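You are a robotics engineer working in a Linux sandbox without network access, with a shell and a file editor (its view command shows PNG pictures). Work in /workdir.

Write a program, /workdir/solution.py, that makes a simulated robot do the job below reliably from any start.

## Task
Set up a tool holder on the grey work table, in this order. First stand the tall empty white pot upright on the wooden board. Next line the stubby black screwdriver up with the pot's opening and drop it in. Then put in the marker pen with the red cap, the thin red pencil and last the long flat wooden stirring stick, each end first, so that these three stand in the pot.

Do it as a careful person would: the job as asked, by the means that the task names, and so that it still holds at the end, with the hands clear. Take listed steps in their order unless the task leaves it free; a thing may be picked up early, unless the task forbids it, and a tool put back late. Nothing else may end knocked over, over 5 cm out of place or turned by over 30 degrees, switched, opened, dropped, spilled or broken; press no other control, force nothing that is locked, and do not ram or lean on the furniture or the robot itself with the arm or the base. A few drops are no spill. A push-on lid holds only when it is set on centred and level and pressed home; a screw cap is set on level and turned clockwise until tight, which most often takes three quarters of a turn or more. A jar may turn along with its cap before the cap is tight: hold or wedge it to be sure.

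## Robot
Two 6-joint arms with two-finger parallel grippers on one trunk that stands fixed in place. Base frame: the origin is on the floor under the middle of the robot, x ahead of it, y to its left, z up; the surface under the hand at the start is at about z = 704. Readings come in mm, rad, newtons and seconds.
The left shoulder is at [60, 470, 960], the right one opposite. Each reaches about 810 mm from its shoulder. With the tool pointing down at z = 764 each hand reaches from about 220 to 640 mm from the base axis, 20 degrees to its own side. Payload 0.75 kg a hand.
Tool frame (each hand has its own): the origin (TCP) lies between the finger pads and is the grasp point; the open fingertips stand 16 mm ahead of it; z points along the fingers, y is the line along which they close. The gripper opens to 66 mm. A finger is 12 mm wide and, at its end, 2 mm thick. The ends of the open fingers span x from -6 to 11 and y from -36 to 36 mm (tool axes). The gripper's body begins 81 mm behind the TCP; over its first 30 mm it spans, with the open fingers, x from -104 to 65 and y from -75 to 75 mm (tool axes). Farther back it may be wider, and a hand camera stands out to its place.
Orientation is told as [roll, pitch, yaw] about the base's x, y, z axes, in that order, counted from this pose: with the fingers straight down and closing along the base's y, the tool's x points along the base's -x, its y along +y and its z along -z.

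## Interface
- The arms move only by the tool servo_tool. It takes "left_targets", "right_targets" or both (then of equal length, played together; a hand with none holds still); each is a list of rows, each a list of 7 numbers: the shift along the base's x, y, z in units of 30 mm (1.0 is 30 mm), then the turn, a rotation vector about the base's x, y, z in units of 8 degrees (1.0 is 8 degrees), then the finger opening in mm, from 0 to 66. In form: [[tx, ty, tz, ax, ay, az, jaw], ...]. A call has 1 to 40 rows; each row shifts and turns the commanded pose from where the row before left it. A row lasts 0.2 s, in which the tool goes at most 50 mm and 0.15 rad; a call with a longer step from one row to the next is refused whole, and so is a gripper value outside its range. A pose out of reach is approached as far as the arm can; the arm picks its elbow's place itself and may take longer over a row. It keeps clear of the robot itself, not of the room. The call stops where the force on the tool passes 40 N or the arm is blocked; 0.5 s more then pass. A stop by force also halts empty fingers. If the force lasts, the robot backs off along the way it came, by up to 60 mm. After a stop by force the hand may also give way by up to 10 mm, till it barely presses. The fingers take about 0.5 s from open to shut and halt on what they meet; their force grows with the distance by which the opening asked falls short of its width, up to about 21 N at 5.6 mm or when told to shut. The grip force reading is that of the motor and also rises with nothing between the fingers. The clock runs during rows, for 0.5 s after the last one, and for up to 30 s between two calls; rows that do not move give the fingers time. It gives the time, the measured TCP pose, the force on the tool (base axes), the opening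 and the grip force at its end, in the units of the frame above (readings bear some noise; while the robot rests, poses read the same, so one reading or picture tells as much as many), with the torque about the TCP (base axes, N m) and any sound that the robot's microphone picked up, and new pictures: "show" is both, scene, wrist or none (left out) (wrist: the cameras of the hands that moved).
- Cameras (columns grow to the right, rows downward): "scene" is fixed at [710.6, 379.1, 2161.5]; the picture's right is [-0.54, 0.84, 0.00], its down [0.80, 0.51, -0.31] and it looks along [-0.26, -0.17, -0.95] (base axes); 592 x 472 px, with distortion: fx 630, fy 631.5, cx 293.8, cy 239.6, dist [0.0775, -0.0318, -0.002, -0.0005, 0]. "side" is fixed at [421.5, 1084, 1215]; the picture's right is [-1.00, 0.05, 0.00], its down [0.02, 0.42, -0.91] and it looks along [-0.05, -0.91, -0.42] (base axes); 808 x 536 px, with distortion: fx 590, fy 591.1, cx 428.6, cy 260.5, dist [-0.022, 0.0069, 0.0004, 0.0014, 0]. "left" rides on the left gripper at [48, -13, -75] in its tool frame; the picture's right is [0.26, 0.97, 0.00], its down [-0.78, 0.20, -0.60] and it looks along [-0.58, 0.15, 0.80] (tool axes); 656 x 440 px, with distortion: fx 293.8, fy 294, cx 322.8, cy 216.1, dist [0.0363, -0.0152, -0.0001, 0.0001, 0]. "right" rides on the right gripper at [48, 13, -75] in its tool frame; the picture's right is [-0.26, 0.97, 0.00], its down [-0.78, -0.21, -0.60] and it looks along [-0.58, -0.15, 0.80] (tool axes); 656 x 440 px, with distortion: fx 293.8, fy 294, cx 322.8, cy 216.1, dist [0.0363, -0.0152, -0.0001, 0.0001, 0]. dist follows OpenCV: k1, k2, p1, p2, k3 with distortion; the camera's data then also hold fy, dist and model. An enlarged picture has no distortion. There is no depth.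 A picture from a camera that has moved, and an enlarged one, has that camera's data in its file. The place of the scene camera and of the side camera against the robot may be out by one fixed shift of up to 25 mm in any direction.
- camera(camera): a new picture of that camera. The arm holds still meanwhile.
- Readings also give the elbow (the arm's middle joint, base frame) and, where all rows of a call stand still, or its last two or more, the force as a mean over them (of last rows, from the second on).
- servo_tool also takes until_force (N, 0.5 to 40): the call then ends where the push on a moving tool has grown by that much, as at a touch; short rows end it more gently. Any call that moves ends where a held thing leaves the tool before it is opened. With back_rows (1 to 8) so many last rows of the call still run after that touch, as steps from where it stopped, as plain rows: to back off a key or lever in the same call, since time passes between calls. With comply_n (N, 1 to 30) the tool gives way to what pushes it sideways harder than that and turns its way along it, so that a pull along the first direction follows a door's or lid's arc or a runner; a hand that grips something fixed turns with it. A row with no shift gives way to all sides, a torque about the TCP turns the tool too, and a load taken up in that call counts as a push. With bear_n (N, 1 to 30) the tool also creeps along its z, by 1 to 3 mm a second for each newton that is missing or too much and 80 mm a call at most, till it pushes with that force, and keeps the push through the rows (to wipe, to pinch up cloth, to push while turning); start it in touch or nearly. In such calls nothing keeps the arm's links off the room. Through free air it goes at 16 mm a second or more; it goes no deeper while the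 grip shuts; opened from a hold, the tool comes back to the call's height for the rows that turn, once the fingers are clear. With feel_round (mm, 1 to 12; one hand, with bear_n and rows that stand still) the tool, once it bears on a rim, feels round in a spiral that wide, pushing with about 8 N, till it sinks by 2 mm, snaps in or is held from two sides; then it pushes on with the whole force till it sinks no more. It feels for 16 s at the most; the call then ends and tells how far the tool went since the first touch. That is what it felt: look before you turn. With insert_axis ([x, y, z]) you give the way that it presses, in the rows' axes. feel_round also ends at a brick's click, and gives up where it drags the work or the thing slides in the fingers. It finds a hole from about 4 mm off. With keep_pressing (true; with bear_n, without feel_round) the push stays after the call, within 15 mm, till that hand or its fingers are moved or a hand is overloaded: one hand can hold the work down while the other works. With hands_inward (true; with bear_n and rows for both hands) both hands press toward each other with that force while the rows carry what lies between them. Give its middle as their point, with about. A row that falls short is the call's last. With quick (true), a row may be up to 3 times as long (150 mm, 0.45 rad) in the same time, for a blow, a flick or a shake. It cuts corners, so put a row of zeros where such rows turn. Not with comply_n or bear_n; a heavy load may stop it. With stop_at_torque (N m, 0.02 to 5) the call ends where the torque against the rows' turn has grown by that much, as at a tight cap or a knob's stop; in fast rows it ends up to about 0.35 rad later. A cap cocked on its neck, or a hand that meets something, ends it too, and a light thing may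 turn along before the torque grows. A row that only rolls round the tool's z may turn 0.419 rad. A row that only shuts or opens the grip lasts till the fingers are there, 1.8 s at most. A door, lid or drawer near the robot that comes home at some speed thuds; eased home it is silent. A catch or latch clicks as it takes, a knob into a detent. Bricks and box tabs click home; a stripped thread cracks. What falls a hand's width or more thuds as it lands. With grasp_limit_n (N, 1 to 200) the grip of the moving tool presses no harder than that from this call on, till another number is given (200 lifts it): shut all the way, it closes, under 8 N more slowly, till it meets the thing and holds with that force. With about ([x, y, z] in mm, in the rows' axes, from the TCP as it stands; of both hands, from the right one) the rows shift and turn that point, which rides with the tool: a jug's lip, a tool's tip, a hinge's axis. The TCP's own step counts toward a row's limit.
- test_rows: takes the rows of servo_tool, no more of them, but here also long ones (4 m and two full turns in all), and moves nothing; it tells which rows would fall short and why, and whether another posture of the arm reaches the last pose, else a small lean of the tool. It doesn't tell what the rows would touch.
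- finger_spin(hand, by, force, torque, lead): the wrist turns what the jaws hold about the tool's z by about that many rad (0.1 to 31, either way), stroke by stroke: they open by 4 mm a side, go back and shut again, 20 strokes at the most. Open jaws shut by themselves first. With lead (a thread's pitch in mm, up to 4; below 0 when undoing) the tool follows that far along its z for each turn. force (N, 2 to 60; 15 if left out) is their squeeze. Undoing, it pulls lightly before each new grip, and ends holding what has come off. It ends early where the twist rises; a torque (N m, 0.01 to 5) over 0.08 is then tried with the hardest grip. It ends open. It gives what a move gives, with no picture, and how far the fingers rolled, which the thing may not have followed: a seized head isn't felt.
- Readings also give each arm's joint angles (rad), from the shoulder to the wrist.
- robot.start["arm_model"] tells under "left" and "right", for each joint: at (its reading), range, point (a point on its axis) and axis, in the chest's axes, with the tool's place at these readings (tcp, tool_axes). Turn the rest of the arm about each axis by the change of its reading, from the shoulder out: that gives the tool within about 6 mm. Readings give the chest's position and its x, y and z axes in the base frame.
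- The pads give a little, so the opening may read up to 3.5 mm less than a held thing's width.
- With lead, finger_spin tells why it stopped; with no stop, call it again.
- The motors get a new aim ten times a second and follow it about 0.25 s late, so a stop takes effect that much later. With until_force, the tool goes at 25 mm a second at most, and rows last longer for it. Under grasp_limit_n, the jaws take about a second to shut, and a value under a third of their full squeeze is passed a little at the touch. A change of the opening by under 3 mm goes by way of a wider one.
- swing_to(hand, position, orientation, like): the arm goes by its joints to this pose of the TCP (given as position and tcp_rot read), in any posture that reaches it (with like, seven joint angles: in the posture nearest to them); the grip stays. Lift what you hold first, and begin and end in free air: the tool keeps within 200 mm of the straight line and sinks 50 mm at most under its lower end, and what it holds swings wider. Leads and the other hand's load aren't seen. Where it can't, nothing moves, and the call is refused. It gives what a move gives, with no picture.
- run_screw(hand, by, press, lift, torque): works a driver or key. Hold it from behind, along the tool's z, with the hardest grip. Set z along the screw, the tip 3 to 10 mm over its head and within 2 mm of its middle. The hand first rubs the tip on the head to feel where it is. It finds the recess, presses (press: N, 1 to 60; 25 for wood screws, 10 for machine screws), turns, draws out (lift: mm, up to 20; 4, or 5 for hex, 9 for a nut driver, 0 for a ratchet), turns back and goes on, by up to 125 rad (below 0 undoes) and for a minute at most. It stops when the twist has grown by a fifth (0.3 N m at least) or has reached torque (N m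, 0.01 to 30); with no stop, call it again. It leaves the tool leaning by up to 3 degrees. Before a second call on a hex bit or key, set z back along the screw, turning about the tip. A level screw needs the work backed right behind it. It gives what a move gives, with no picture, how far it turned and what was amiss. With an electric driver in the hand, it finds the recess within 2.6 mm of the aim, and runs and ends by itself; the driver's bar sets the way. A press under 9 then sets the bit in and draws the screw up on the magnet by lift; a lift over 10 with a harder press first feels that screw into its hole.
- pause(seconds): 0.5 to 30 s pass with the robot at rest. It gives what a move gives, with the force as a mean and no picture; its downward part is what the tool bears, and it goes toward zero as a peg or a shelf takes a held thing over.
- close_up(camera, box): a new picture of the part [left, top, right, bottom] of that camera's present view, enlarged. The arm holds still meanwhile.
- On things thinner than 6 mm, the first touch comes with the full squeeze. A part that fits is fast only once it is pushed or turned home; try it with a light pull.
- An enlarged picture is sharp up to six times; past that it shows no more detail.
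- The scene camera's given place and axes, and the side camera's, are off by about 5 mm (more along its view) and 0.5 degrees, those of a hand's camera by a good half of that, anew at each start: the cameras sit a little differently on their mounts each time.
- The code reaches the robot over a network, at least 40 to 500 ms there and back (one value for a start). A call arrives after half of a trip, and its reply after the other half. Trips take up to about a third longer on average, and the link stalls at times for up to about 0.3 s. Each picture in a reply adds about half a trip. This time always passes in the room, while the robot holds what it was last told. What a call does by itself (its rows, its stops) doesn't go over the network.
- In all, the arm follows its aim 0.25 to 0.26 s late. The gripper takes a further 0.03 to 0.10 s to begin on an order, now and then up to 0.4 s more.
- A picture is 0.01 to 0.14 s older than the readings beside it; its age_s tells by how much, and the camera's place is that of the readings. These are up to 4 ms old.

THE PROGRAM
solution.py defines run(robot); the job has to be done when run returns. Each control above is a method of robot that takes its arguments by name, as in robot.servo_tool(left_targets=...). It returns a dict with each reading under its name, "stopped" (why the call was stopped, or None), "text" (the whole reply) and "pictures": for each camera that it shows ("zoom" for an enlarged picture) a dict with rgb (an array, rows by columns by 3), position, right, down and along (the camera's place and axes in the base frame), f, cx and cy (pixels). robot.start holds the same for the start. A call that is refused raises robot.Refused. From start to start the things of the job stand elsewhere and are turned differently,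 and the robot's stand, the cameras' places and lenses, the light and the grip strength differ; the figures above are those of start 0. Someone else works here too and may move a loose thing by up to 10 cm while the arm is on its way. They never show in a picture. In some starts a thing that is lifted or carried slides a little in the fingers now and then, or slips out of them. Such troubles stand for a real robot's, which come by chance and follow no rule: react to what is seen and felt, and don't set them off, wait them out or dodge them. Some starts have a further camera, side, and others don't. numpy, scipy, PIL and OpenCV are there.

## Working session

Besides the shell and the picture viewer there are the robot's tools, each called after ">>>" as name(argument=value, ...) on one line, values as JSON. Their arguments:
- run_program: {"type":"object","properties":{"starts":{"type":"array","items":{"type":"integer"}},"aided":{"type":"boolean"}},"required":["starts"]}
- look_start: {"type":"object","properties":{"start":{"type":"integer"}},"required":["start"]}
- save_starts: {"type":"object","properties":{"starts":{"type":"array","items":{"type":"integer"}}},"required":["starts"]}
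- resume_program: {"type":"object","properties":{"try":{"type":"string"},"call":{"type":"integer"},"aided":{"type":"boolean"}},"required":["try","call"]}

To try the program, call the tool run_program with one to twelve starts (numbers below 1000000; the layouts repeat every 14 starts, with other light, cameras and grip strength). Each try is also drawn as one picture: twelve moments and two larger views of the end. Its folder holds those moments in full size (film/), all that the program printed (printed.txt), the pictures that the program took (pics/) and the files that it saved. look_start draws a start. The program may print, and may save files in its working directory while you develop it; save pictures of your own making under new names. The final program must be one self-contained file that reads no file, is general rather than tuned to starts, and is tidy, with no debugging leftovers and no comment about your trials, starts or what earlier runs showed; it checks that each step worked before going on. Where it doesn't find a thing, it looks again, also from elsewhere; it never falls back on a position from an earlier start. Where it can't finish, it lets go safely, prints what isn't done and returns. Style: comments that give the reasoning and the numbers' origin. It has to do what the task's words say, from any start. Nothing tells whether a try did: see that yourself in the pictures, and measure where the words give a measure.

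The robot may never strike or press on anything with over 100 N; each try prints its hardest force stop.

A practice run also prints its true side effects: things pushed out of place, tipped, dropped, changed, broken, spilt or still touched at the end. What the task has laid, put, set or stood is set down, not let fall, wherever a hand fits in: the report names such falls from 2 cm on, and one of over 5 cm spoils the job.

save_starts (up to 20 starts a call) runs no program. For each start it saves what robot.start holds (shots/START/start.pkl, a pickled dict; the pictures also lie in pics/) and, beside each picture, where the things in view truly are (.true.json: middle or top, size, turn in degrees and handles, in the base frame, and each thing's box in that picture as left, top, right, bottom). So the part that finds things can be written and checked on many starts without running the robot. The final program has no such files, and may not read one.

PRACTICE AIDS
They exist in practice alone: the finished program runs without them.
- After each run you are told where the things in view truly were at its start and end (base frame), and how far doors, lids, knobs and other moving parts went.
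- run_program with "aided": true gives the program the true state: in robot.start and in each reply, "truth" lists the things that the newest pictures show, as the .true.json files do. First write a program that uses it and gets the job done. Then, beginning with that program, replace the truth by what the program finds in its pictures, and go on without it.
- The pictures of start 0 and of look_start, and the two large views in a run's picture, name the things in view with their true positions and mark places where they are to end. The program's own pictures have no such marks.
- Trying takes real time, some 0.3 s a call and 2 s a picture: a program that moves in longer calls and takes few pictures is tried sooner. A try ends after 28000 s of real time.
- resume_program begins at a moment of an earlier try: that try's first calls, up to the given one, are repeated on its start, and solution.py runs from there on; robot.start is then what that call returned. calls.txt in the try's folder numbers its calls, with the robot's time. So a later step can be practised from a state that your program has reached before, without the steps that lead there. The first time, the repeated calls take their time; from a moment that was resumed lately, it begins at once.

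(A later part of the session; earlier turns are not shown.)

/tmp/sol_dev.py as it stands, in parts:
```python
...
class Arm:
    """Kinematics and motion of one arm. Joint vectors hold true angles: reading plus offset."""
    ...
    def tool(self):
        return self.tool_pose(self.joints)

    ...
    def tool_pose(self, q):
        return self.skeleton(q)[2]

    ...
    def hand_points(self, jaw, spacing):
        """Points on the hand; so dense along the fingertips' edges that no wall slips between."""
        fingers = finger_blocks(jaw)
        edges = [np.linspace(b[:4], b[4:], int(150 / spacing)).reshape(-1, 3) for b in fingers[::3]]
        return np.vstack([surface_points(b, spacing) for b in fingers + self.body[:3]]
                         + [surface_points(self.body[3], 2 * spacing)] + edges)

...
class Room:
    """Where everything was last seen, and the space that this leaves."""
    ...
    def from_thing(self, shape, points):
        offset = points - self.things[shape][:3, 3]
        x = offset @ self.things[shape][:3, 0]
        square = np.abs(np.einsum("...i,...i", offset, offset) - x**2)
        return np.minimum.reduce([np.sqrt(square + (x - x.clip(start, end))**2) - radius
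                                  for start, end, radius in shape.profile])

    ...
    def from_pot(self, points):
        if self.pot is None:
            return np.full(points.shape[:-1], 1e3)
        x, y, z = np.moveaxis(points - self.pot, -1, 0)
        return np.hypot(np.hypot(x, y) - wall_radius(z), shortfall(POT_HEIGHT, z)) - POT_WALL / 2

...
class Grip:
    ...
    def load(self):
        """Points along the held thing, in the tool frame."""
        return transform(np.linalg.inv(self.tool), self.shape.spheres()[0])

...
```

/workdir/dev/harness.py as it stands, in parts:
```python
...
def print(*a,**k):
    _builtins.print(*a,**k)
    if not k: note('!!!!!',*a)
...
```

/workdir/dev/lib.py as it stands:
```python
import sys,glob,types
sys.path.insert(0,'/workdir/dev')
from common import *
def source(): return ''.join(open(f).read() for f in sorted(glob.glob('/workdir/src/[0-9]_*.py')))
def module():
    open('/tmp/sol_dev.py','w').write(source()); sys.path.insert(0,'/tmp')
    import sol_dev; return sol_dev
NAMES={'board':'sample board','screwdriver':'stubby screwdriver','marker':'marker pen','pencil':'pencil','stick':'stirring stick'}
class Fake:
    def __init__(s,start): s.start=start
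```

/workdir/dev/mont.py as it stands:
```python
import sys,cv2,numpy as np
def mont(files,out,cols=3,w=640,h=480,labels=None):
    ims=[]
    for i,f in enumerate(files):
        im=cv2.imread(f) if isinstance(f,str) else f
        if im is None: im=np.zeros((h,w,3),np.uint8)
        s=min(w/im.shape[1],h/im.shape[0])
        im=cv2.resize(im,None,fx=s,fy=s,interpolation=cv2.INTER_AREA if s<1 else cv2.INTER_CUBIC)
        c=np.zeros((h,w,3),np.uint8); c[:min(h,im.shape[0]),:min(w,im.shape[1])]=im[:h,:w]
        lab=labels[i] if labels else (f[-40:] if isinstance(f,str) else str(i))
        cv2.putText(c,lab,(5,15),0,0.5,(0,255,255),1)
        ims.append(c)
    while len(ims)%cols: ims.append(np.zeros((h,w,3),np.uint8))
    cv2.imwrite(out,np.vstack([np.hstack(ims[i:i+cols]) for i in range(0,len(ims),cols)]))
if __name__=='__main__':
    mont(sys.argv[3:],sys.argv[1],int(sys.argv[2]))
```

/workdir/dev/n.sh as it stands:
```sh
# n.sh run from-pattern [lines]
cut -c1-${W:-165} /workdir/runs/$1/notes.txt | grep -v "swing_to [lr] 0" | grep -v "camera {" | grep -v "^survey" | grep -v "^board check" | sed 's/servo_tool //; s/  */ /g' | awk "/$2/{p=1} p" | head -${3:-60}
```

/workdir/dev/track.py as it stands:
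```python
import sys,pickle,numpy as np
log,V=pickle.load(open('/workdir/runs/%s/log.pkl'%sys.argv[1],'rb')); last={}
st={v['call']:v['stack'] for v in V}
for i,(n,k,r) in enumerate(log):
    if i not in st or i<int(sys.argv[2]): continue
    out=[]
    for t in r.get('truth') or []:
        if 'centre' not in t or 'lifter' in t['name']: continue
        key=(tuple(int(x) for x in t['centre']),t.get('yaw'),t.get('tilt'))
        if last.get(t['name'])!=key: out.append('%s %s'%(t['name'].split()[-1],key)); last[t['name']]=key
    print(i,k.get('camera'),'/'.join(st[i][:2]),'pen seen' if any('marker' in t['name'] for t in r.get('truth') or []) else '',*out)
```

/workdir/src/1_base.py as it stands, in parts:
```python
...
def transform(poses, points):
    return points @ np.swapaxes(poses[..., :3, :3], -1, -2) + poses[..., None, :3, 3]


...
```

```bash
cd /workdir; sh dev/n.sh 019_start64 "PLAN stick" 40 | cut -c1-150; echo; sh dev/n.sh 019_start56 "PLAN marker" 60 | cut -c1-150 | awk '/=====/{exit} 1'
```

```text
PLAN stick left cost 1.10 end 1 slant 13 lean -0 goal [609.96 28.27 838.86] [-0.17 0.05 -0.98]
 #275 l 1 t330.8 [484. 340. 769.] [ 0.33 0.54 1.87 -0.15 0.54 -2.67] F [ 2. -0. 4.] P3.2 w 65.8 
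low look stick 0.5000000074505806 [-0.15 -1.77 0. ]
 #277 l 3 t332.2 [481. 339. 735.] [ 0.33 0.62 1.87 -0.15 0.47 -2.67] F [-10. 4. 6.] P5.2 w 47.8 
 #278 l 1 t333.0 [484. 338. 736.] [ 0.33 0.62 1.87 -0.16 0.46 -2.66] F [-10. 4. 4.] P3.3 w 47.8 
 #279 l 1 t333.9 [484. 338. 736.] [ 0.33 0.62 1.87 -0.16 0.46 -2.65] F [-8. 3. 2.] P1.1 w 47.8 
 #280 l 2 t334.9 [486. 338. 733.] [ 0.34 0.63 1.87 -0.18 0.45 -2.64] F [-11. 5. 6.] P4.7 w 47.8 
 #281 l 2 t335.9 [486. 338. 728.] [ 0.34 0.64 1.87 -0.18 0.43 -2.64] F [-11. 6. 6.] P4.7 w 47.8 
 #282 l 1 t336.7 [486. 337. 725.] [ 0.34 0.65 1.86 -0.18 0.43 -2.63] F [-12. 3. 6.] P4.2 w 47.8 
 #283 l 1 t337.5 [485. 337. 722.] [ 0.34 0.66 1.86 -0.17 0.43 -2.64] F [-10. 4. 7.] P5.2 w 47.8 
 #284 l 1 t338.3 [486. 336. 721.] [ 0.34 0.66 1.86 -0.17 0.42 -2.65] F [-5. 0. 8.] P6.6 w 47.7 
 #285 l 1 t339.1 [488. 337. 720.] [ 0.34 0.67 1.86 -0.19 0.41 -2.62] F [-1. -1. 12.] P10.8 w 47.8 
 #286 l 1 t339.9 [488. 337. 720.] [ 0.34 0.67 1.86 -0.19 0.41 -2.62] F [ 3. -2. 0.] P0.5 w 47.9 
touch 1.3446526027848904
 #287 l 2 t341.1 [488. 338. 720.] [ 0.33 0.67 1.86 -0.18 0.41 -2.64] F [ 7. -3. 0.] P1.2 w 20.7 
 #288 l 7 t343.1 [482. 340. 761.] [ 0.33 0.56 1.87 -0.14 0.54 -2.68] F [ 12. -5. -10.] P-8.7 w 22.2 
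!!!!! Setback while putting in the stick: stopped (left hand): the held thing left the tool; the commanded pose is now the measured one
 #290 l 4 t346.3 [492. 337. 784.] [ 0.33 0.5 1.87 -0.14 0.54 -2.68] F [-0. 0. -1.] P-1.1 w 12.2 
 #291 l 8 t348.5 [486. 340. 855.] [ 0.33 0.35 1.82 -0.11 0.78 -2.72] F [-2. 0. -9.] P-7.6 w 12.2 
 #292 l 2 t350.1 [486. 339. 857.] [ 0.33 0.35 1.82 -0.1 0.78 -2.73] F [ 2. -2. -8.] P-7.4 w 65.7 
===== stick
STATE 6 stick call 292
TRUE mixing pot [552.0, 45.0, 781.0] yaw 2.0 tilt 0 [716.0, 846.0]
TRUE stubby screwdriver [547.0, 52.0, 736.0] yaw -119.0 tilt 64 [710.0, 763.0]
TRUE marker pen [507.0, 32.0, 788.0] yaw -165.0 tilt 98 [720.0, 856.0]
TRUE pencil [557.0, -4.0, 804.0] yaw 102.0 tilt 100 [719.0, 889.0]
refind pot 0.8872604 [555. 42. 716.]
in pot screwdriver 0.9845623776316643 [551.53 49.21 736.5 ] [-0.39 -0.92 0. ]
in pot marker 0.8896301761269569 [512.39 34.23 787.87] [-0.21 -0.05 0.98]
in pot pencil 0.79255790123716 [560.63 -6.05 803.55] [-0.05 0.28 -0.96]
in pot stick 0.2602439969778061 [579.08 59.28 812.49] [-0.43 -0.5 -0.75]
TRUE mixing pot [552.0, 45.0, 781.0] yaw 2.0 tilt 0 [716.0, 846.0]
TRUE stubby screwdriver [547.0, 52.0, 736.0] yaw -119.0 tilt 64 [710.0, 763.0]
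TRUE marker pen [507.0, 32.0, 788.0] yaw -165.0 tilt 98 [720.0, 856.0]
TRUE pencil [557.0, -4.0, 804.0] yaw 102.0 tilt 100 [719.0, 889.0]
refind pot 0.8806467 [556. 44. 716.]
in pot screwdriver 0.9294503651559353 [552.53 51.21 736.5 ] [-0.39 -0.92 0. ]
in pot marker 0.49311185788246803 [530.29 22.54 783.11] [-0.45 0.2 0.87]
in pot pencil 0.6965588256716728 [561.19 -5.08 803.83] [-0.08 0.26 -0.96]
in pot stick 0.8660400683729677 [504.6 11.48 839.89] [ 0.07 0.05 -1. ]

PLAN marker right cost 4.17 end -1 slant -31 lean -0 goal [459.28 76.55 794.09] [-0.04 0.14 0.99]
REGRIP? 4.553907011423281 [ 396.04 -132.85 713. ] [-1. 0. 0.]
 #186 r 1 t241.4 [ 312. -138. 773.] [ 1.16 0.53 1.98 -0.88 0.68 2. ] F [ 4. 10. -3.] P-2.5 w 65.8 
 #187 r 1 t242.2 [ 311. -138. 773.] [ 1.16 0.53 1.98 -0.88 0.68 2. ] F [ 5. 8. -9.] P-8.3 w 65.8 
 #188 r 1 t243.1 [ 312. -135. 780.] [ 1.16 0.51 1.98 -0.87 0.68 2. ] F [ 4. 12. -9.] P-7.7 w 65.8 
low look marker 0.760754263959825 [-10.1 -0.57 0. ]
 #190 r 3 t244.8 [ 314. -132. 760.] [ 1.15 0.56 2. -0.99 0.6 2.1 ] F [-0. 4. 5.] P5.1 w 46.0 
 #191 r 2 t245.9 [ 312. -139. 744.] [ 1.15 0.6 2. -1. 0.6 2.11] F [-2. -2. 6.] P5.3 w 46.0 
 #192 r 2 t246.9 [ 312. -142. 734.] [ 1.15 0.63 2. -1.03 0.59 2.14] F [-4. -9. 7.] P5.2 w 46.0 
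 #193 r 2 t248.0 [ 313. -138. 728.] [ 1.15 0.65 1.98 -1.03 0.59 2.16] F [ -4. -11. 7.] P4.8 w 46.0 
 #194 r 1 t248.9 [ 315. -137. 727.] [ 1.15 0.66 1.98 -1.05 0.59 2.17] F [-2. -5. 8.] P6.0 w 46.0 
 #195 r 1 t249.8 [ 314. -137. 725.] [ 1.15 0.66 1.98 -1.06 0.58 2.19] F [-2. -3. 5.] P4.3 w 46.0 
 #196 r 1 t250.7 [ 314. -136. 724.] [ 1.15 0.67 1.98 -1.08 0.58 2.21] F [2. 5. 4.] P4.2 w 46.0 
 #197 r 1 t251.6 [ 313. -137. 722.] [ 1.15 0.67 1.98 -1.08 0.58 2.19] F [0. 0. 7.] P6.3 w 45.7 
touch 0.01845426594854871
 #198 r 2 t252.9 [ 312. -137. 722.] [ 1.15 0.67 1.98 -1.06 0.58 2.18] F [-1. -0. 6.] P5.3 w 19.0 
 #199 r 8 t255.2 [ 310. -144. 763.] [ 1.15 0.54 2.01 -0.9 0.65 2. ] F [ 4. 7. -11.] P-9.7 w 18.9 
 #200 r 3 t256.5 [ 312. -139. 778.] [ 1.15 0.51 2.01 -0.89 0.66 1.98] F [ 5. 9. -9.] P-8.2 w 18.9 
!!!!! Setback while putting in the marker: stopped (right hand): the held thing left the tool; the commanded pose is now the measured one
 #203 r 4 t261.5 [ 324. -116. 848.] [ 1.14 0.34 1.99 -0.86 0.67 1.98] F [0. 0. 0.] P0.1 w 12.1 
 #204 r 8 t263.8 [ 321. -118. 924.] [ 1.15 0.19 1.91 -0.67 0.86 1.71] F [ 0. -1. -9.] P-7.3 w 12.1 
 #205 r 2 t265.2 [ 321. -117. 925.] [ 1.15 0.19 1.9 -0.66 0.86 1.7 ] F [ 2. -0. -8.] P-6.9 w 66.1 
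```

```bash
cd /workdir; for s in 57 61 66; do echo == $s; sh dev/n.sh 019_start$s "PLAN pencil" 80 | awk '/===== stick/{exit} /PLAN|HELD/{print} /^insert/{p=1} p' | grep -v "^in pot\|^refind\|TRUE mix\|TRUE stub" | cut -c1-150; done; python3 dev/mont.py /tmp/m.png 2 $(ls runs/019_start64/pics/*t.png | tail -1) runs/019_start56/film.png
```

```text
== 57
PLAN pencil right cost 1.82 end -1 slant 45 lean 0 goal [399.22 4.85 805.31] [ 0.05 -0.17 0.98]
HELD pencil middle off (tool axes) [ 0.46 0.93 -1.21] tilt 93 expected 80 z [878.0, 1050.0]
insert -0.3697030328564779
 #262 r 4 t315.2 [386. 3. 878.] [ 1.19 0.72 1.27 -0.81 1.04 1.83] F [-1. -2. 2.] P1.8 w 20.3 
 #263 r 2 t316.2 [385. 0. 876.] [ 1.19 0.72 1.27 -0.81 1.06 1.81] F [-2. -7. -4.] P-2.5 w 20.3 
 #264 r 2 t317.2 [385. 2. 879.] [ 1.19 0.72 1.26 -0.8 1.07 1.81] F [-1. -1. -7.] P-6.2 w 20.3 
 #265 r 2 t318.2 [386. 4. 888.] [ 1.19 0.71 1.25 -0.8 1.07 1.81] F [ 0. -0. -7.] P-6.8 w 20.3 
 #266 r 7 t320.3 [365. 8. 920.] [ 1.23 0.65 1.24 -0.78 1.14 1.8 ] F [ 0. -3. -8.] P-7.4 w 20.3 
 #267 r 4 t321.7 [366. 10. 965.] [ 1.23 0.61 1.15 -0.75 1.23 1.7 ] F [-0. -3. -9.] P-7.4 w 20.3 
 #268 r 2 t323.3 [364. 11. 968.] [ 1.23 0.61 1.14 -0.74 1.24 1.69] F [ 1. 0. -7.] P-6.7 w 66.1 
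TRUE marker pen [421.0, 69.0, 788.0] yaw -149.0 tilt 79 [720.0, 856.0]
TRUE pencil [377.0, 43.0, 786.0] yaw 154.0 tilt 120 [718.0, 854.0]
== 61
PLAN pencil right cost 1.60 end -1 slant 30 lean 0 goal [428.65 77.31 811.61] [-0.15 -0.04 0.99]
HELD pencil middle off (tool axes) [ 6.5 -0.91 0.7 ] tilt 98 expected 82 z [870.0, 1042.0]
insert -0.7317029175970902
 #247 r 4 t290.7 [411. 67. 872.] [ 1.17 0.77 1.48 1.31 -0.64 -0.99] F [ 0. 1. -1.] P-0.9 w 19.9 
 #248 r 2 t291.8 [410. 66. 869.] [ 1.17 0.77 1.48 1.33 -0.63 -1.02] F [-2. -4. -2.] P-1.2 w 19.9 
 #249 r 2 t292.8 [410. 66. 869.] [ 1.17 0.77 1.48 1.33 -0.63 -1.02] F [ 4. 6. -9.] P-6.5 w 19.9 
 #250 r 2 t293.8 [411. 67. 877.] [ 1.17 0.76 1.47 1.33 -0.63 -1.01] F [ 0. 1. -9.] P-6.9 w 19.9 
 #251 r 7 t295.8 [386. 54. 902.] [ 1.21 0.65 1.59 1.33 -0.67 -0.99] F [ 7. 16. -9.] P-7.2 w 19.9 
 #252 r 4 t297.2 [385. 52. 945.] [ 1.22 0.56 1.58 1.47 -0.66 -1.16] F [ 1. 0. -9.] P-7.3 w 19.9 
 #253 r 2 t298.6 [385. 53. 946.] [ 1.22 0.56 1.57 1.47 -0.66 -1.16] F [ 2. 7. -8.] P-7.0 w 66.1 
TRUE marker pen [466.0, 47.0, 788.0] yaw -108.0 tilt 78 [720.0, 856.0]
TRUE pencil [426.0, 73.0, 805.0] yaw -172.0 tilt 100 [720.0, 891.0]
== 66
PLAN pencil right cost 0.93 end 1 slant 30 lean -0 goal [ 391.69 -104.65 805.61] [-0.04 -0.15 -0.99]
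HELD pencil middle off (tool axes) [-2.63 5.66 2.98] tilt 81 expected 81 z [879.0, 1050.0]
insert -1.2792658863165798
 #237 r 4 t310.3 [ 398. -109. 875.] [ 0.62 0.36 2.06 1.71 0.53 -2.16] F [-2. -1. 4.] P3.2 w 20.4 
 #238 r 2 t311.5 [ 394. -111. 872.] [ 0.61 0.36 2.06 1.65 0.53 -2.09] F [-0. -1. -8.] P-6.2 w 20.4 
 #239 r 2 t312.6 [ 397. -109. 880.] [ 0.61 0.34 2.05 1.65 0.53 -2.1 ] F [ 1. -1. -9.] P-6.7 w 20.4 
 #240 r 2 t313.8 [ 398. -109. 893.] [ 0.61 0.31 2.05 1.64 0.53 -2.07] F [ 2. 0. -9.] P-7.0 w 20.4 
 #241 r 7 t315.9 [ 394. -129. 926.] [ 0.58 0.2 2.1 1.52 0.55 -1.96] F [11. 10. -6.] P-7.3 w 20.4 
 #242 r 4 t317.4 [ 392. -132. 965.] [ 0.57 0.11 2.06 1.29 0.58 -1.69] F [ -1. 1. -10.] P-7.4 w 20.4 
 #243 r 2 t318.9 [ 393. -132. 966.] [ 0.57 0.11 2.05 1.28 0.58 -1.69] F [-0. 2. -7.] P-5.5 w 65.6 
TRUE marker pen [386.0, -183.0, 787.0] yaw 104.0 tilt 73 [719.0, 854.0]
TRUE pencil [388.0, -99.0, 805.0] yaw -115.0 tilt 80 [719.0, 890.0]
```

View /tmp/m.png

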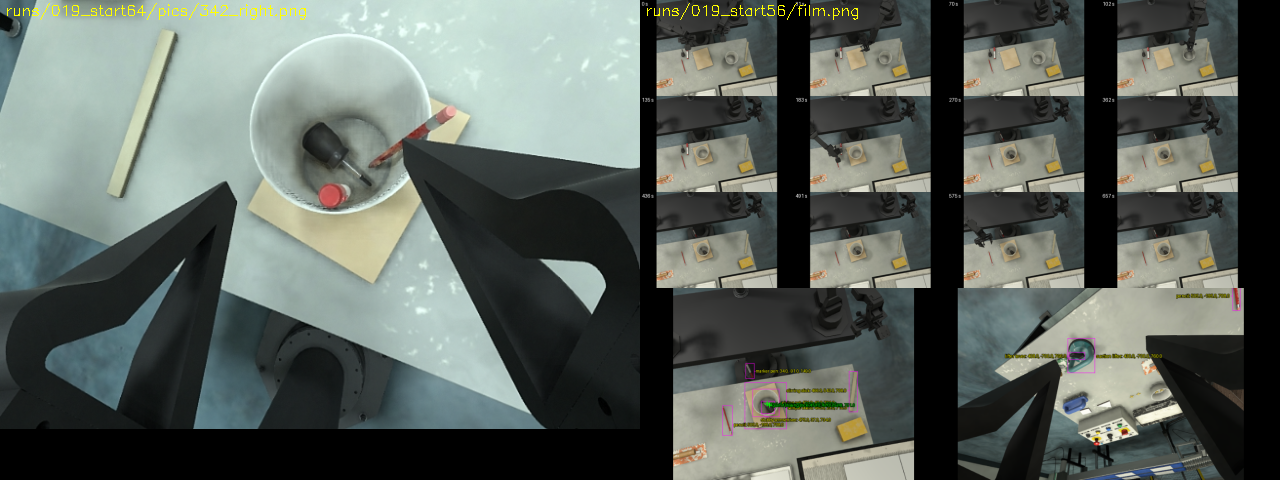

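```bash
cd /workdir; sed -i "s/if 'centre' not in t or 'lifter' in t\['name'\]: continue/if 'centre' not in t or not any(w in t['name'] for w in ('mixing','sample board','screwd','marker','pencil','stirring')): continue/" dev/track.py; for s in 61 62 66; do echo == $s; python3 dev/track.py 019_start$s 150 | tail -n +2 | grep "(" | cut -c1-230; grep "PLAN stick\|HELD stir" runs/019_start$s/notes.txt | cut -c1-150; done
```

```text
== 61
184 scene recheck_pot/lower_into_pot pen seen pen ((465, 50, 943), -106.0, 81)
207 left look_at/inspect pen seen pot ((475, 89, 781), 54.0, 0) screwdriver ((474, 87, 734), 163.0, 78) pen ((466, 47, 788), -108.0, 78)
236 scene recheck_pot/lower_into_pot pen seen pencil ((428, 75, 956), -172.0, 98)
261 left look_at/inspect pen seen pencil ((426, 73, 805), -172.0, 100)
287 scene recheck_pot/lower_into_pot pen seen stick ((490, 143, 998), 68.0, 98)
311 left look_at/inspect pen seen pen ((464, 48, 788), -119.0, 79) pencil ((460, 105, 789), 69.0, 53) stick ((490, 144, 839), 74.0, 98)
PLAN stick left cost 0.23 end -1 slant 22 lean 0 goal [490.02 142.32 839.22] [0.04 0.15 0.99]
HELD stirring stick middle off (tool axes) [-1.58 -0.72 -1.22] tilt 98 expected 81 z [878.0, 1117.0]
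== 62
187 scene take_overview/survey pen seen pen ((557, -325, 713), 162.0, 0)
214 scene take_overview/survey pen seen pencil ((333, -277, 707), 172.0, 111)
254 scene take_overview/survey pen seen pen ((519, -415, 713), 102.0, 18)
281 scene recheck_pot/lower_into_pot pen seen pen ((438, -121, 946), 24.0, 80)
307 right look_at/inspect pen seen pen ((443, -119, 787), 17.0, 77)
333 scene recheck_pot/lower_into_pot pen seen pencil ((393, -83, 964), -74.0, 89)
357 right look_at/inspect pen seen pot ((405, -129, 781), 84.0, 0) screwdriver ((399, -131, 736), -27.0, 22) pen ((405, -118, 771), 158.0, 137) pencil ((387, -133, 787), 77.0, 84)
390 scene recheck_pot/lower_into_pot pen seen stick ((419, -177, 995), 123.0, 86)
416 right look_at/inspect pen seen screwdriver ((399, -131, 737), -28.0, 20) pen ((405, -119, 771), 158.0, 137) pencil ((387, -133, 787), 78.0, 84) stick ((441, -135, 818), -166.0, 53)
PLAN stick left cost 2.43 end 1 slant 13 lean -0 goal [ 414.49 -177.64  839.93] [-0.04  0.07 -1.  ]
HELD stirring stick middle off (tool axes) [2.85 4.38 2.48] tilt 86 expected 85 z [875.0, 1115.0]
== 66
175 scene recheck_pot/lower_into_pot pen seen pen ((384, -177, 940), 104.0, 78)
196 right look_at/inspect pen seen pot ((375, -149, 781), 117.0, 0) screwdriver ((375, -141, 736), -23.0, 0) pen ((386, -183, 787), 104.0, 73)
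224 scene recheck_pot/lower_into_pot pen seen pencil ((387, -100, 964), -112.0, 81)
246 right look_at/inspect pen seen pencil ((388, -99, 805), -115.0, 80)
256 left pick_up/g pen seen stick ((418, 298, 708), 118.0, 0)
284 scene recheck_pot/lower_into_pot pen seen stick ((320, -160, 986), 23.0, 94)
311 right look_at/inspect pen seen pot ((374, -150, 781), 116.0, 0) screwdriver ((375, -142, 736), -28.0, 0) pen ((393, -181, 786), 128.0, 74) pencil ((393, -149, 787), 116.0, 124) stick ((377, -197, 826), 133.0, 60)
PLAN stick left cost 2.08 end 1 slant 22 lean -0 goal [ 325.89 -164.    839.34] [ 0.14 -0.   -0.99]
PLAN stick left cost 2.23 end 1 slant 22 lean -0 goal [ 325.89 -164.    839.34] [ 0.14 -0.   -0.99]
HELD stirring stick middle off (tool axes) [11.06  0.36 -5.48] tilt 94 expected 82 z [866.0, 1107.0]
```

```bash
cd /workdir; cat > dev/gaps.py <<'EOF'
import sys; sys.path.insert(0,'/workdir/dev')
from lib import *; import pickle
S=module(); run=sys.argv[1]; a0,a1=map(int,sys.argv[2:4])
log,V=pickle.load(open('runs/%s/log.pkl'%run,'rb')); st=pickle.load(open('runs/%s/states.pkl'%run,'rb'))[-1]
d,T=load(6); d=dict(d,**{k:v for k,v in log[0][2].items() if k!='pictures'})
arms={h:S.Arm(Fake(d),h) for h in('left','right')}; room=S.Room(arms.values())
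for a,(o,c,m) in zip(arms.values(),st['arms']): a.offsets,a.camera_error,a.camera_mount=o,c,m
by={t.name:t for t in S.TOOLS}
v=[v for v in V if v['call']<=a0][-1]
room.board=st['board']; room.pot=v['pot']; room.things={by[k]:x for k,x in v['things'].items()}; last={}
for i in range(a0,a1):
    n,k,r=log[i]; h=k.get('hand') or next((x for x in arms if x+'_targets' in k),None)
    if not h or 'refused' in r: continue
    a=arms[h]; a.reading=r; P=S.transform(a.tool_pose(np.linspace(last.get(h,a.joints),a.joints,10)),a.hand_points(a.opening,8)); last[h]=a.joints
    print(i,n[:5],h[0],a.tool[:3,3].round(),'w%.0f'%a.opening,'pot %.0f'%room.from_pot(P).min(),*['%s %.0f'%(s.name[:3],room.from_thing(s,P).min()) for s in room.things])
EOF
python3 dev/gaps.py 019_start61 280 312 | sed -n '2,40p'; sh dev/n.sh 019_start62 "===== marker" 75 | cut -c1-140 | grep -v "^STATE"
```

```text
281 servo l [460. 528. 765.] w21 pot 246 scr 296 mar 337 pen 325 sti -6
282 swing l [512. 328. 901.] w21 pot 161 scr 259 mar 271 pen 249 sti 29
283 swing l [ 475.  172. 1132.] w21 pot 149 scr 258 mar 239 pen 202 sti 225
284 swing l [ 496.  165. 1055.] w21 pot 196 scr 299 mar 225 pen 185 sti 361
285 servo l [ 497.  165. 1056.] w21 pot 196 scr 299 mar 225 pen 185 sti 361
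286 servo l [ 497.  164. 1059.] w21 pot 197 scr 300 mar 226 pen 186 sti 362
288 servo l [ 495.  165. 1054.] w21 pot 195 scr 299 mar 224 pen 184 sti 356
289 servo l [ 496.  164. 1043.] w21 pot 184 scr 287 mar 214 pen 175 sti 350
290 servo l [492. 165. 944.] w21 pot 85 scr 191 mar 139 pen 108 sti 277
291 servo l [493. 164. 937.] w21 pot 79 scr 185 mar 135 pen 106 sti 271
292 servo l [498. 163. 941.] w21 pot 79 scr 185 mar 135 pen 106 sti 271
293 servo l [498. 164. 936.] w21 pot 78 scr 184 mar 135 pen 108 sti 269
294 servo l [495. 165. 927.] w21 pot 69 scr 176 mar 130 pen 104 sti 261
295 servo l [495. 165. 916.] w21 pot 58 scr 166 mar 125 pen 102 sti 252
296 servo l [496. 165. 909.] w21 pot 52 scr 159 mar 122 pen 101 sti 247
297 servo l [496. 165. 906.] w21 pot 48 scr 156 mar 121 pen 100 sti 244
298 servo l [496. 165. 904.] w21 pot 46 scr 154 mar 120 pen 100 sti 242
299 servo l [496. 165. 901.] w21 pot 43 scr 151 mar 119 pen 99 sti 241
300 servo l [496. 164. 901.] w21 pot 43 scr 151 mar 118 pen 99 sti 240
301 servo l [496. 164. 900.] w21 pot 43 scr 151 mar 118 pen 98 sti 239
302 servo l [496. 164. 900.] w34 pot 43 scr 151 mar 119 pen 96 sti 239
303 servo l [495. 165. 900.] w34 pot 42 scr 150 mar 119 pen 96 sti 239
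304 servo l [495. 164. 906.] w34 pot 42 scr 150 mar 119 pen 96 sti 240
305 servo l [503. 194. 918.] w34 pot 48 scr 155 mar 120 pen 96 sti 239
306 servo l [506. 194. 963.] w34 pot 67 scr 180 mar 154 pen 128 sti 239
307 servo l [506. 194. 964.] w66 pot 111 scr 220 mar 178 pen 140 sti 272
308 swing l [442. 138. 943.] w66 pot 72 scr 184 mar 105 pen 66 sti 273
309 swing l [ 446.   93. 1070.] w66 pot 73 scr 185 mar 105 pen 66 sti 322
310 swing l [455.  83. 984.] w66 pot 120 scr 218 mar 114 pen 83 sti 470
===== marker
locate marker 0.9658541979733855 [ 548.1 -298.75 713. ] [-0.94 0.33 0. ]
locate marker 0.6499999761581421 [ 550.31 -297.43 713. ] [-0.95 0.31 0. ]
PLAN marker right cost 3.99 end -1 slant 38 lean 0 goal [ 437.02 -121.62 788.01] [0.18 0.05 0.98]
REGRIP? 1.3575535122319708 [ 550.31 -329.43 713. ] [-0.94 0.34 0. ]
 #157 r 1 t199.0 [ 509. -276. 775.] [ 0.44 0.68 1.55 -0.11 0.83 -2.38] F [-1. 0. 3.] P3.1 w 66.0 
low look marker 0.6499999761581421 [1.31 0.8 0. ]
 #159 r 3 t200.6 [ 509. -276. 747.] [ 0.44 0.73 1.55 -0.12 0.77 -2.37] F [-0. 0. 6.] P5.8 w 46.0 
 #160 r 3 t201.9 [ 508. -276. 734.] [ 0.44 0.76 1.55 -0.12 0.74 -2.36] F [-6. -3. 5.] P4.9 w 46.0 
 #161 r 2 t203.0 [ 508. -276. 728.] [ 0.44 0.78 1.55 -0.12 0.73 -2.36] F [-10. -4. 6.] P5.0 w 46.0 
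 #162 r 1 t203.9 [ 510. -275. 726.] [ 0.44 0.78 1.55 -0.12 0.71 -2.37] F [-8. -3. 6.] P5.2 w 46.0 
 #163 r 1 t204.8 [ 510. -276. 722.] [ 0.44 0.79 1.55 -0.12 0.71 -2.36] F [-11. -6. 6.] P4.9 w 46.0 
 #164 r 1 t205.7 [ 509. -276. 720.] [ 0.44 0.79 1.55 -0.12 0.71 -2.36] F [-17. -9. 10.] P8.6 w 45.7 
 #165 r 1 t206.6 [ 509. -276. 720.] [ 0.44 0.79 1.55 -0.12 0.71 -2.37] F [-13. -6. 2.] P1.2 w 46.0 
touch -0.7141507811666088
 #166 r 2 t207.8 [ 509. -276. 721.] [ 0.44 0.79 1.55 -0.12 0.72 -2.37] F [-14. -6. 2.] P0.3 w 19.0 
 #167 r 8 t210.1 [ 506. -278. 761.] [ 0.44 0.71 1.54 -0.11 0.83 -2.38] F [-0. -0. -9.] P-8.8 w 19.0 
 #168 r 3 t211.4 [ 512. -274. 779.] [ 0.45 0.67 1.54 -0.12 0.84 -2.37] F [ 7. 4. -9.] P-8.9 w 19.0 
 #170 r 2 t213.4 [ 515. -305. 756.] [ 0.38 0.69 1.61 -0.11 0.73 -2.4 ] F [5. 3. 6.] P6.0 w 19.0 
 #171 r 1 t214.3 [ 510. -308. 742.] [ 0.38 0.72 1.61 -0.12 0.73 -2.4 ] F [-10. -5. 4.] P3.2 w 19.0 
 #172 r 1 t215.2 [ 509. -307. 742.] [ 0.38 0.72 1.61 -0.12 0.73 -2.39] F [-12. -5. 5.] P4.1 w 19.0 
 #173 r 2 t216.3 [ 510. -305. 736.] [ 0.38 0.73 1.61 -0.12 0.71 -2.38] F [-14. -6. 6.] P5.2 w 19.0 
 #174 r 2 t217.4 [ 511. -305. 730.] [ 0.38 0.75 1.6 -0.12 0.7 -2.38] F [-14. -6. 6.] P4.8 w 19.0 
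 #175 r 1 t218.2 [ 511. -304. 727.] [ 0.38 0.75 1.6 -0.12 0.69 -2.38] F [-14. -5. 6.] P5.1 w 19.0 
 #176 r 1 t219.1 [ 512. -305. 725.] [ 0.38 0.76 1.6 -0.12 0.68 -2.38] F [-12. -4. 6.] P4.4 w 19.0 
 #177 r 1 t220.0 [ 511. -305. 722.] [ 0.38 0.77 1.6 -0.12 0.68 -2.39] F [-11. -3. 6.] P4.6 w 19.0 
 #178 r 1 t220.9 [ 511. -305. 720.] [ 0.38 0.77 1.6 -0.12 0.68 -2.39] F [-10. -5. 7.] P5.5 w 18.9 
 #179 r 1 t221.8 [ 512. -305. 720.] [ 0.38 0.77 1.6 -0.12 0.68 -2.39] F [-8. -3. 12.] P11.1 w 19.0 
 #180 r 1 t222.6 [ 512. -305. 720.] [ 0.38 0.77 1.6 -0.12 0.68 -2.39] F [-5. -1. 4.] P3.0 w 19.0 
lay_down -0.39970614451158326
 #181 r 4 t224.3 [ 510. -305. 721.] [ 0.38 0.77 1.59 -0.12 0.69 -2.38] F [-9. -3. 2.] P1.6 w 30.7 
 #182 r 8 t226.6 [ 506. -307. 791.] [ 0.38 0.62 1.58 -0.1 0.88 -2.41] F [ -4. -1. -10.] P-9.6 w 30.7 
 #183 r 2 t227.9 [ 506. -307. 792.] [ 0.38 0.62 1.58 -0.1 0.89 -2.4 ] F [-1. -1. -8.] P-8.1 w 65.9 
locate marker 0.9752085079089738 [ 549.22 -330.74 713. ] [-0.94 0.34 0. ]
locate marker 0.8755828328430653 [ 468.33 -307.71 713. ] [ 0.98 -0.2 0. ]
PLAN marker right cost 3.02 end 1 slant 38 lean -0 goal [ 437.02 -121.62 788.01] [-0.18 -0.05 -0.98]
 #196 r 1 t246.6 [ 409. -280. 776.] [ 0.73 0.44 2.27 -1.65 0.48 -0.75] F [4. 0. 3.] P2.9 w 65.9 
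low look marker 0.6849182471632957 [-4.34 0.69 0. ]
 #198 r 3 t248.2 [ 403. -286. 740.] [ 0.73 0.55 2.27 -1.81 0.49 -0.58] F [-8. -6. 9.] P5.8 w 46.2 
 #199 r 1 t249.1 [ 410. -283. 743.] [ 0.72 0.55 2.26 -1.84 0.49 -0.55] F [-7. -6. 8.] P4.7 w 46.2 
 #200 r 2 t250.2 [ 411. -282. 734.] [ 0.72 0.58 2.24 -1.87 0.5 -0.52] F [-9. -7. 8.] P4.6 w 46.2 
 #201 r 2 t251.3 [ 410. -283. 727.] [ 0.72 0.6 2.24 -1.89 0.5 -0.48] F [-7. -6. 9.] P5.1 w 46.2 
 #202 r 1 t252.2 [ 410. -281. 724.] [ 0.72 0.61 2.24 -1.93 0.5 -0.45] F [-6. -5. 8.] P5.1 w 46.2 
 #203 r 1 t253.1 [ 409. -284. 721.] [ 0.72 0.62 2.24 -1.92 0.5 -0.45] F [-7. -7. 9.] P5.2 w 46.2 
 #204 r 1 t254.0 [ 409. -284. 717.] [ 0.72 0.64 2.24 -1.93 0.51 -0.44] F [-7. -7. 9.] P5.2 w 46.2 
 #205 r 1 t254.9 [ 409. -282. 716.] [ 0.73 0.64 2.23 -1.94 0.51 -0.42] F [-12. -9. 16.] P9.1 w 45.1 
 #206 r 1 t255.8 [ 410. -282. 716.] [ 0.73 0.64 2.23 -1.94 0.51 -0.43] F [-2. -2. -2.] P-1.8 w 46.4 
touch -2.116716633120518
 #207 r 2 t257.1 [ 410. -282. 717.] [ 0.72 0.64 2.23 -1.94 0.52 -0.43] F [-1. 0. 0.] P0.0 w 0.1 
!!!!! Setback while putting in the marker: the fingers missed the marker
 #208 r 4 t259.0 [ 410. -283. 717.] [ 0.72 0.64 2.23 -1.92 0.51 -0.45] F [-3. -2. -1.] P-1.3 w 12.5 
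 #209 r 8 t261.5 [ 410. -281. 800.] [ 0.72 0.36 2.26 -1.42 0.47 -1.02] F [ 8. 8. -10.] P-8.0 w 12.4 
 #210 r 2 t263.0 [ 410. -281. 800.] [ 0.72 0.36 2.26 -1.42 0.47 -1.02] F [ 9. 8. -10.] P-8.0 w 65.9 
===== marker
locate marker 0.9730390679906122 [ 549.23 -330.74 713. ] [-0.94 0.34 0. ]
locate marker 0.8422862249426544 [ 470.31 -305.22 713. ] [ 0.96 -0.27 0. ]
PLAN marker right cost 2.51 end 1 slant -38 lean -0 goal [ 437.02 -121.62 788.01] [-0.18 -0.05 -0.98]
REGRIP? 1.4380226956588413 [ 502.31 -337.22 713. ] [ 0.17 -0.98 0. ]
 #220 r 1 t279.4 [ 516. -312. 769.] [0.33 0.75 1.42 0.02 1.03 0.53] F [12. 3. -0.] P-0.7 w 65.9 
 #221 r 1 t280.3 [ 516. -312. 769.] [0.33 0.75 1.43 0.02 1.03 0.53] F [16. 5. -6.] P-6.4 w 65.9 
 #222 r 1 t281.2 [ 515. -311. 771.] [0.33 0.74 1.43 0.02 1.03 0.53] F [-3. -1. -9.] P-9.2 w 65.9 
low look marker 0.6499999761581421 [0.2 1.77 0. ]
 #224 r 3 t282.8 [ 528. -309. 769.] [0.33 0.75 1.43 0.02 0.97 0.56] F [-5. -1. 5.] P4.9 w 46.0 
 #225 r 3 t284.1 [ 522. -312. 745.] [0.32 0.8 1.42 0.03 0.95 0.56] F [2. 2. 5.] P5.6 w 46.0 
 #226 r 1 t284.9 [ 520. -312. 741.] [0.32 0.81 1.43 0.03 0.95 0.56] F [-4. -0. 4.] P3.7 w 46.0 
 #227 r 2 t286.1 [ 516. -313. 732.] [0.32 0.83 1.43 0.03 0.95 0.56] F [-13. -4. 6.] P5.1 w 46.0 
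 #228 r 2 t287.2 [ 520. -312. 728.] [0.32 0.84 1.42 0.03 0.93 0.57] F [-12. -5. 6.] P4.9 w 46.0 
 #229 r 1 t288.1 [ 519. -312. 724.] [0.32 0.84 1.42 0.03 0.93 0.56] F [-16. -5. 6.] P5.0 w 46.0 
 #230 r 1 t289.0 [ 520. -311. 721.] [0.32 0.85 1.41 0.03 0.93 0.56] F [-18. -6. 7.] P6.1 w 46.0 
 #231 r 1 t289.9 [ 522. -310. 721.] [0.32 0.85 1.41 0.03 0.91 0.56] F [-4. -1. 6.] P5.9 w 46.0 
 #232 r 1 t290.7 [ 523. -310. 720.] [0.32 0.85 1.41 0.03 0.9 0.56] F [9. 3. 8.] P8.9 w 46.1 
 #233 r 1 t291.6 [ 523. -310. 720.] [0.32 0.85 1.41 0.03 0.9 0.56] F [12. 3. 2.] P3.5 w 45.9 
touch -0.15617688703491694
```

```bash
cd /workdir; ls; ls src dev; wc -l src/*.py solution.py; cat dev/final.sh dev/build.sh
```

```text
bak
dev
pics
runs
shots
solution.py
src
start0
dev:
build.sh
col.py
collect.py
common.py
ed.py
exp1.py
exp2.py
exp3.py
exp4.py
explib.py
final.sh
fit2.py
fitm.py
gaps.py
harness.py
kin.py
lib.py
lint.py
meas.py
mont.py
n.sh
pnp.py
replay.py
s.sh
summ.py
tinpot.py
tnear.py
tplan.py
tq.py
track.py
troute.py
views.py

src:
1_base.py
2_arm.py
3_vision.py
4_plan.py
5_job.py
   240 src/1_base.py
   239 src/2_arm.py
   280 src/3_vision.py
   398 src/4_plan.py
   432 src/5_job.py
  1676 solution.py
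  3265 total
cd /workdir; cat src/[0-9]_*.py > solution.py; python3 -c "import ast;ast.parse(open('/workdir/solution.py').read())"
cd /workdir; cat src/[0-9]_*.py dev/harness.py > solution.py; python3 -c "import ast;ast.parse(open('/workdir/solution.py').read())"
```

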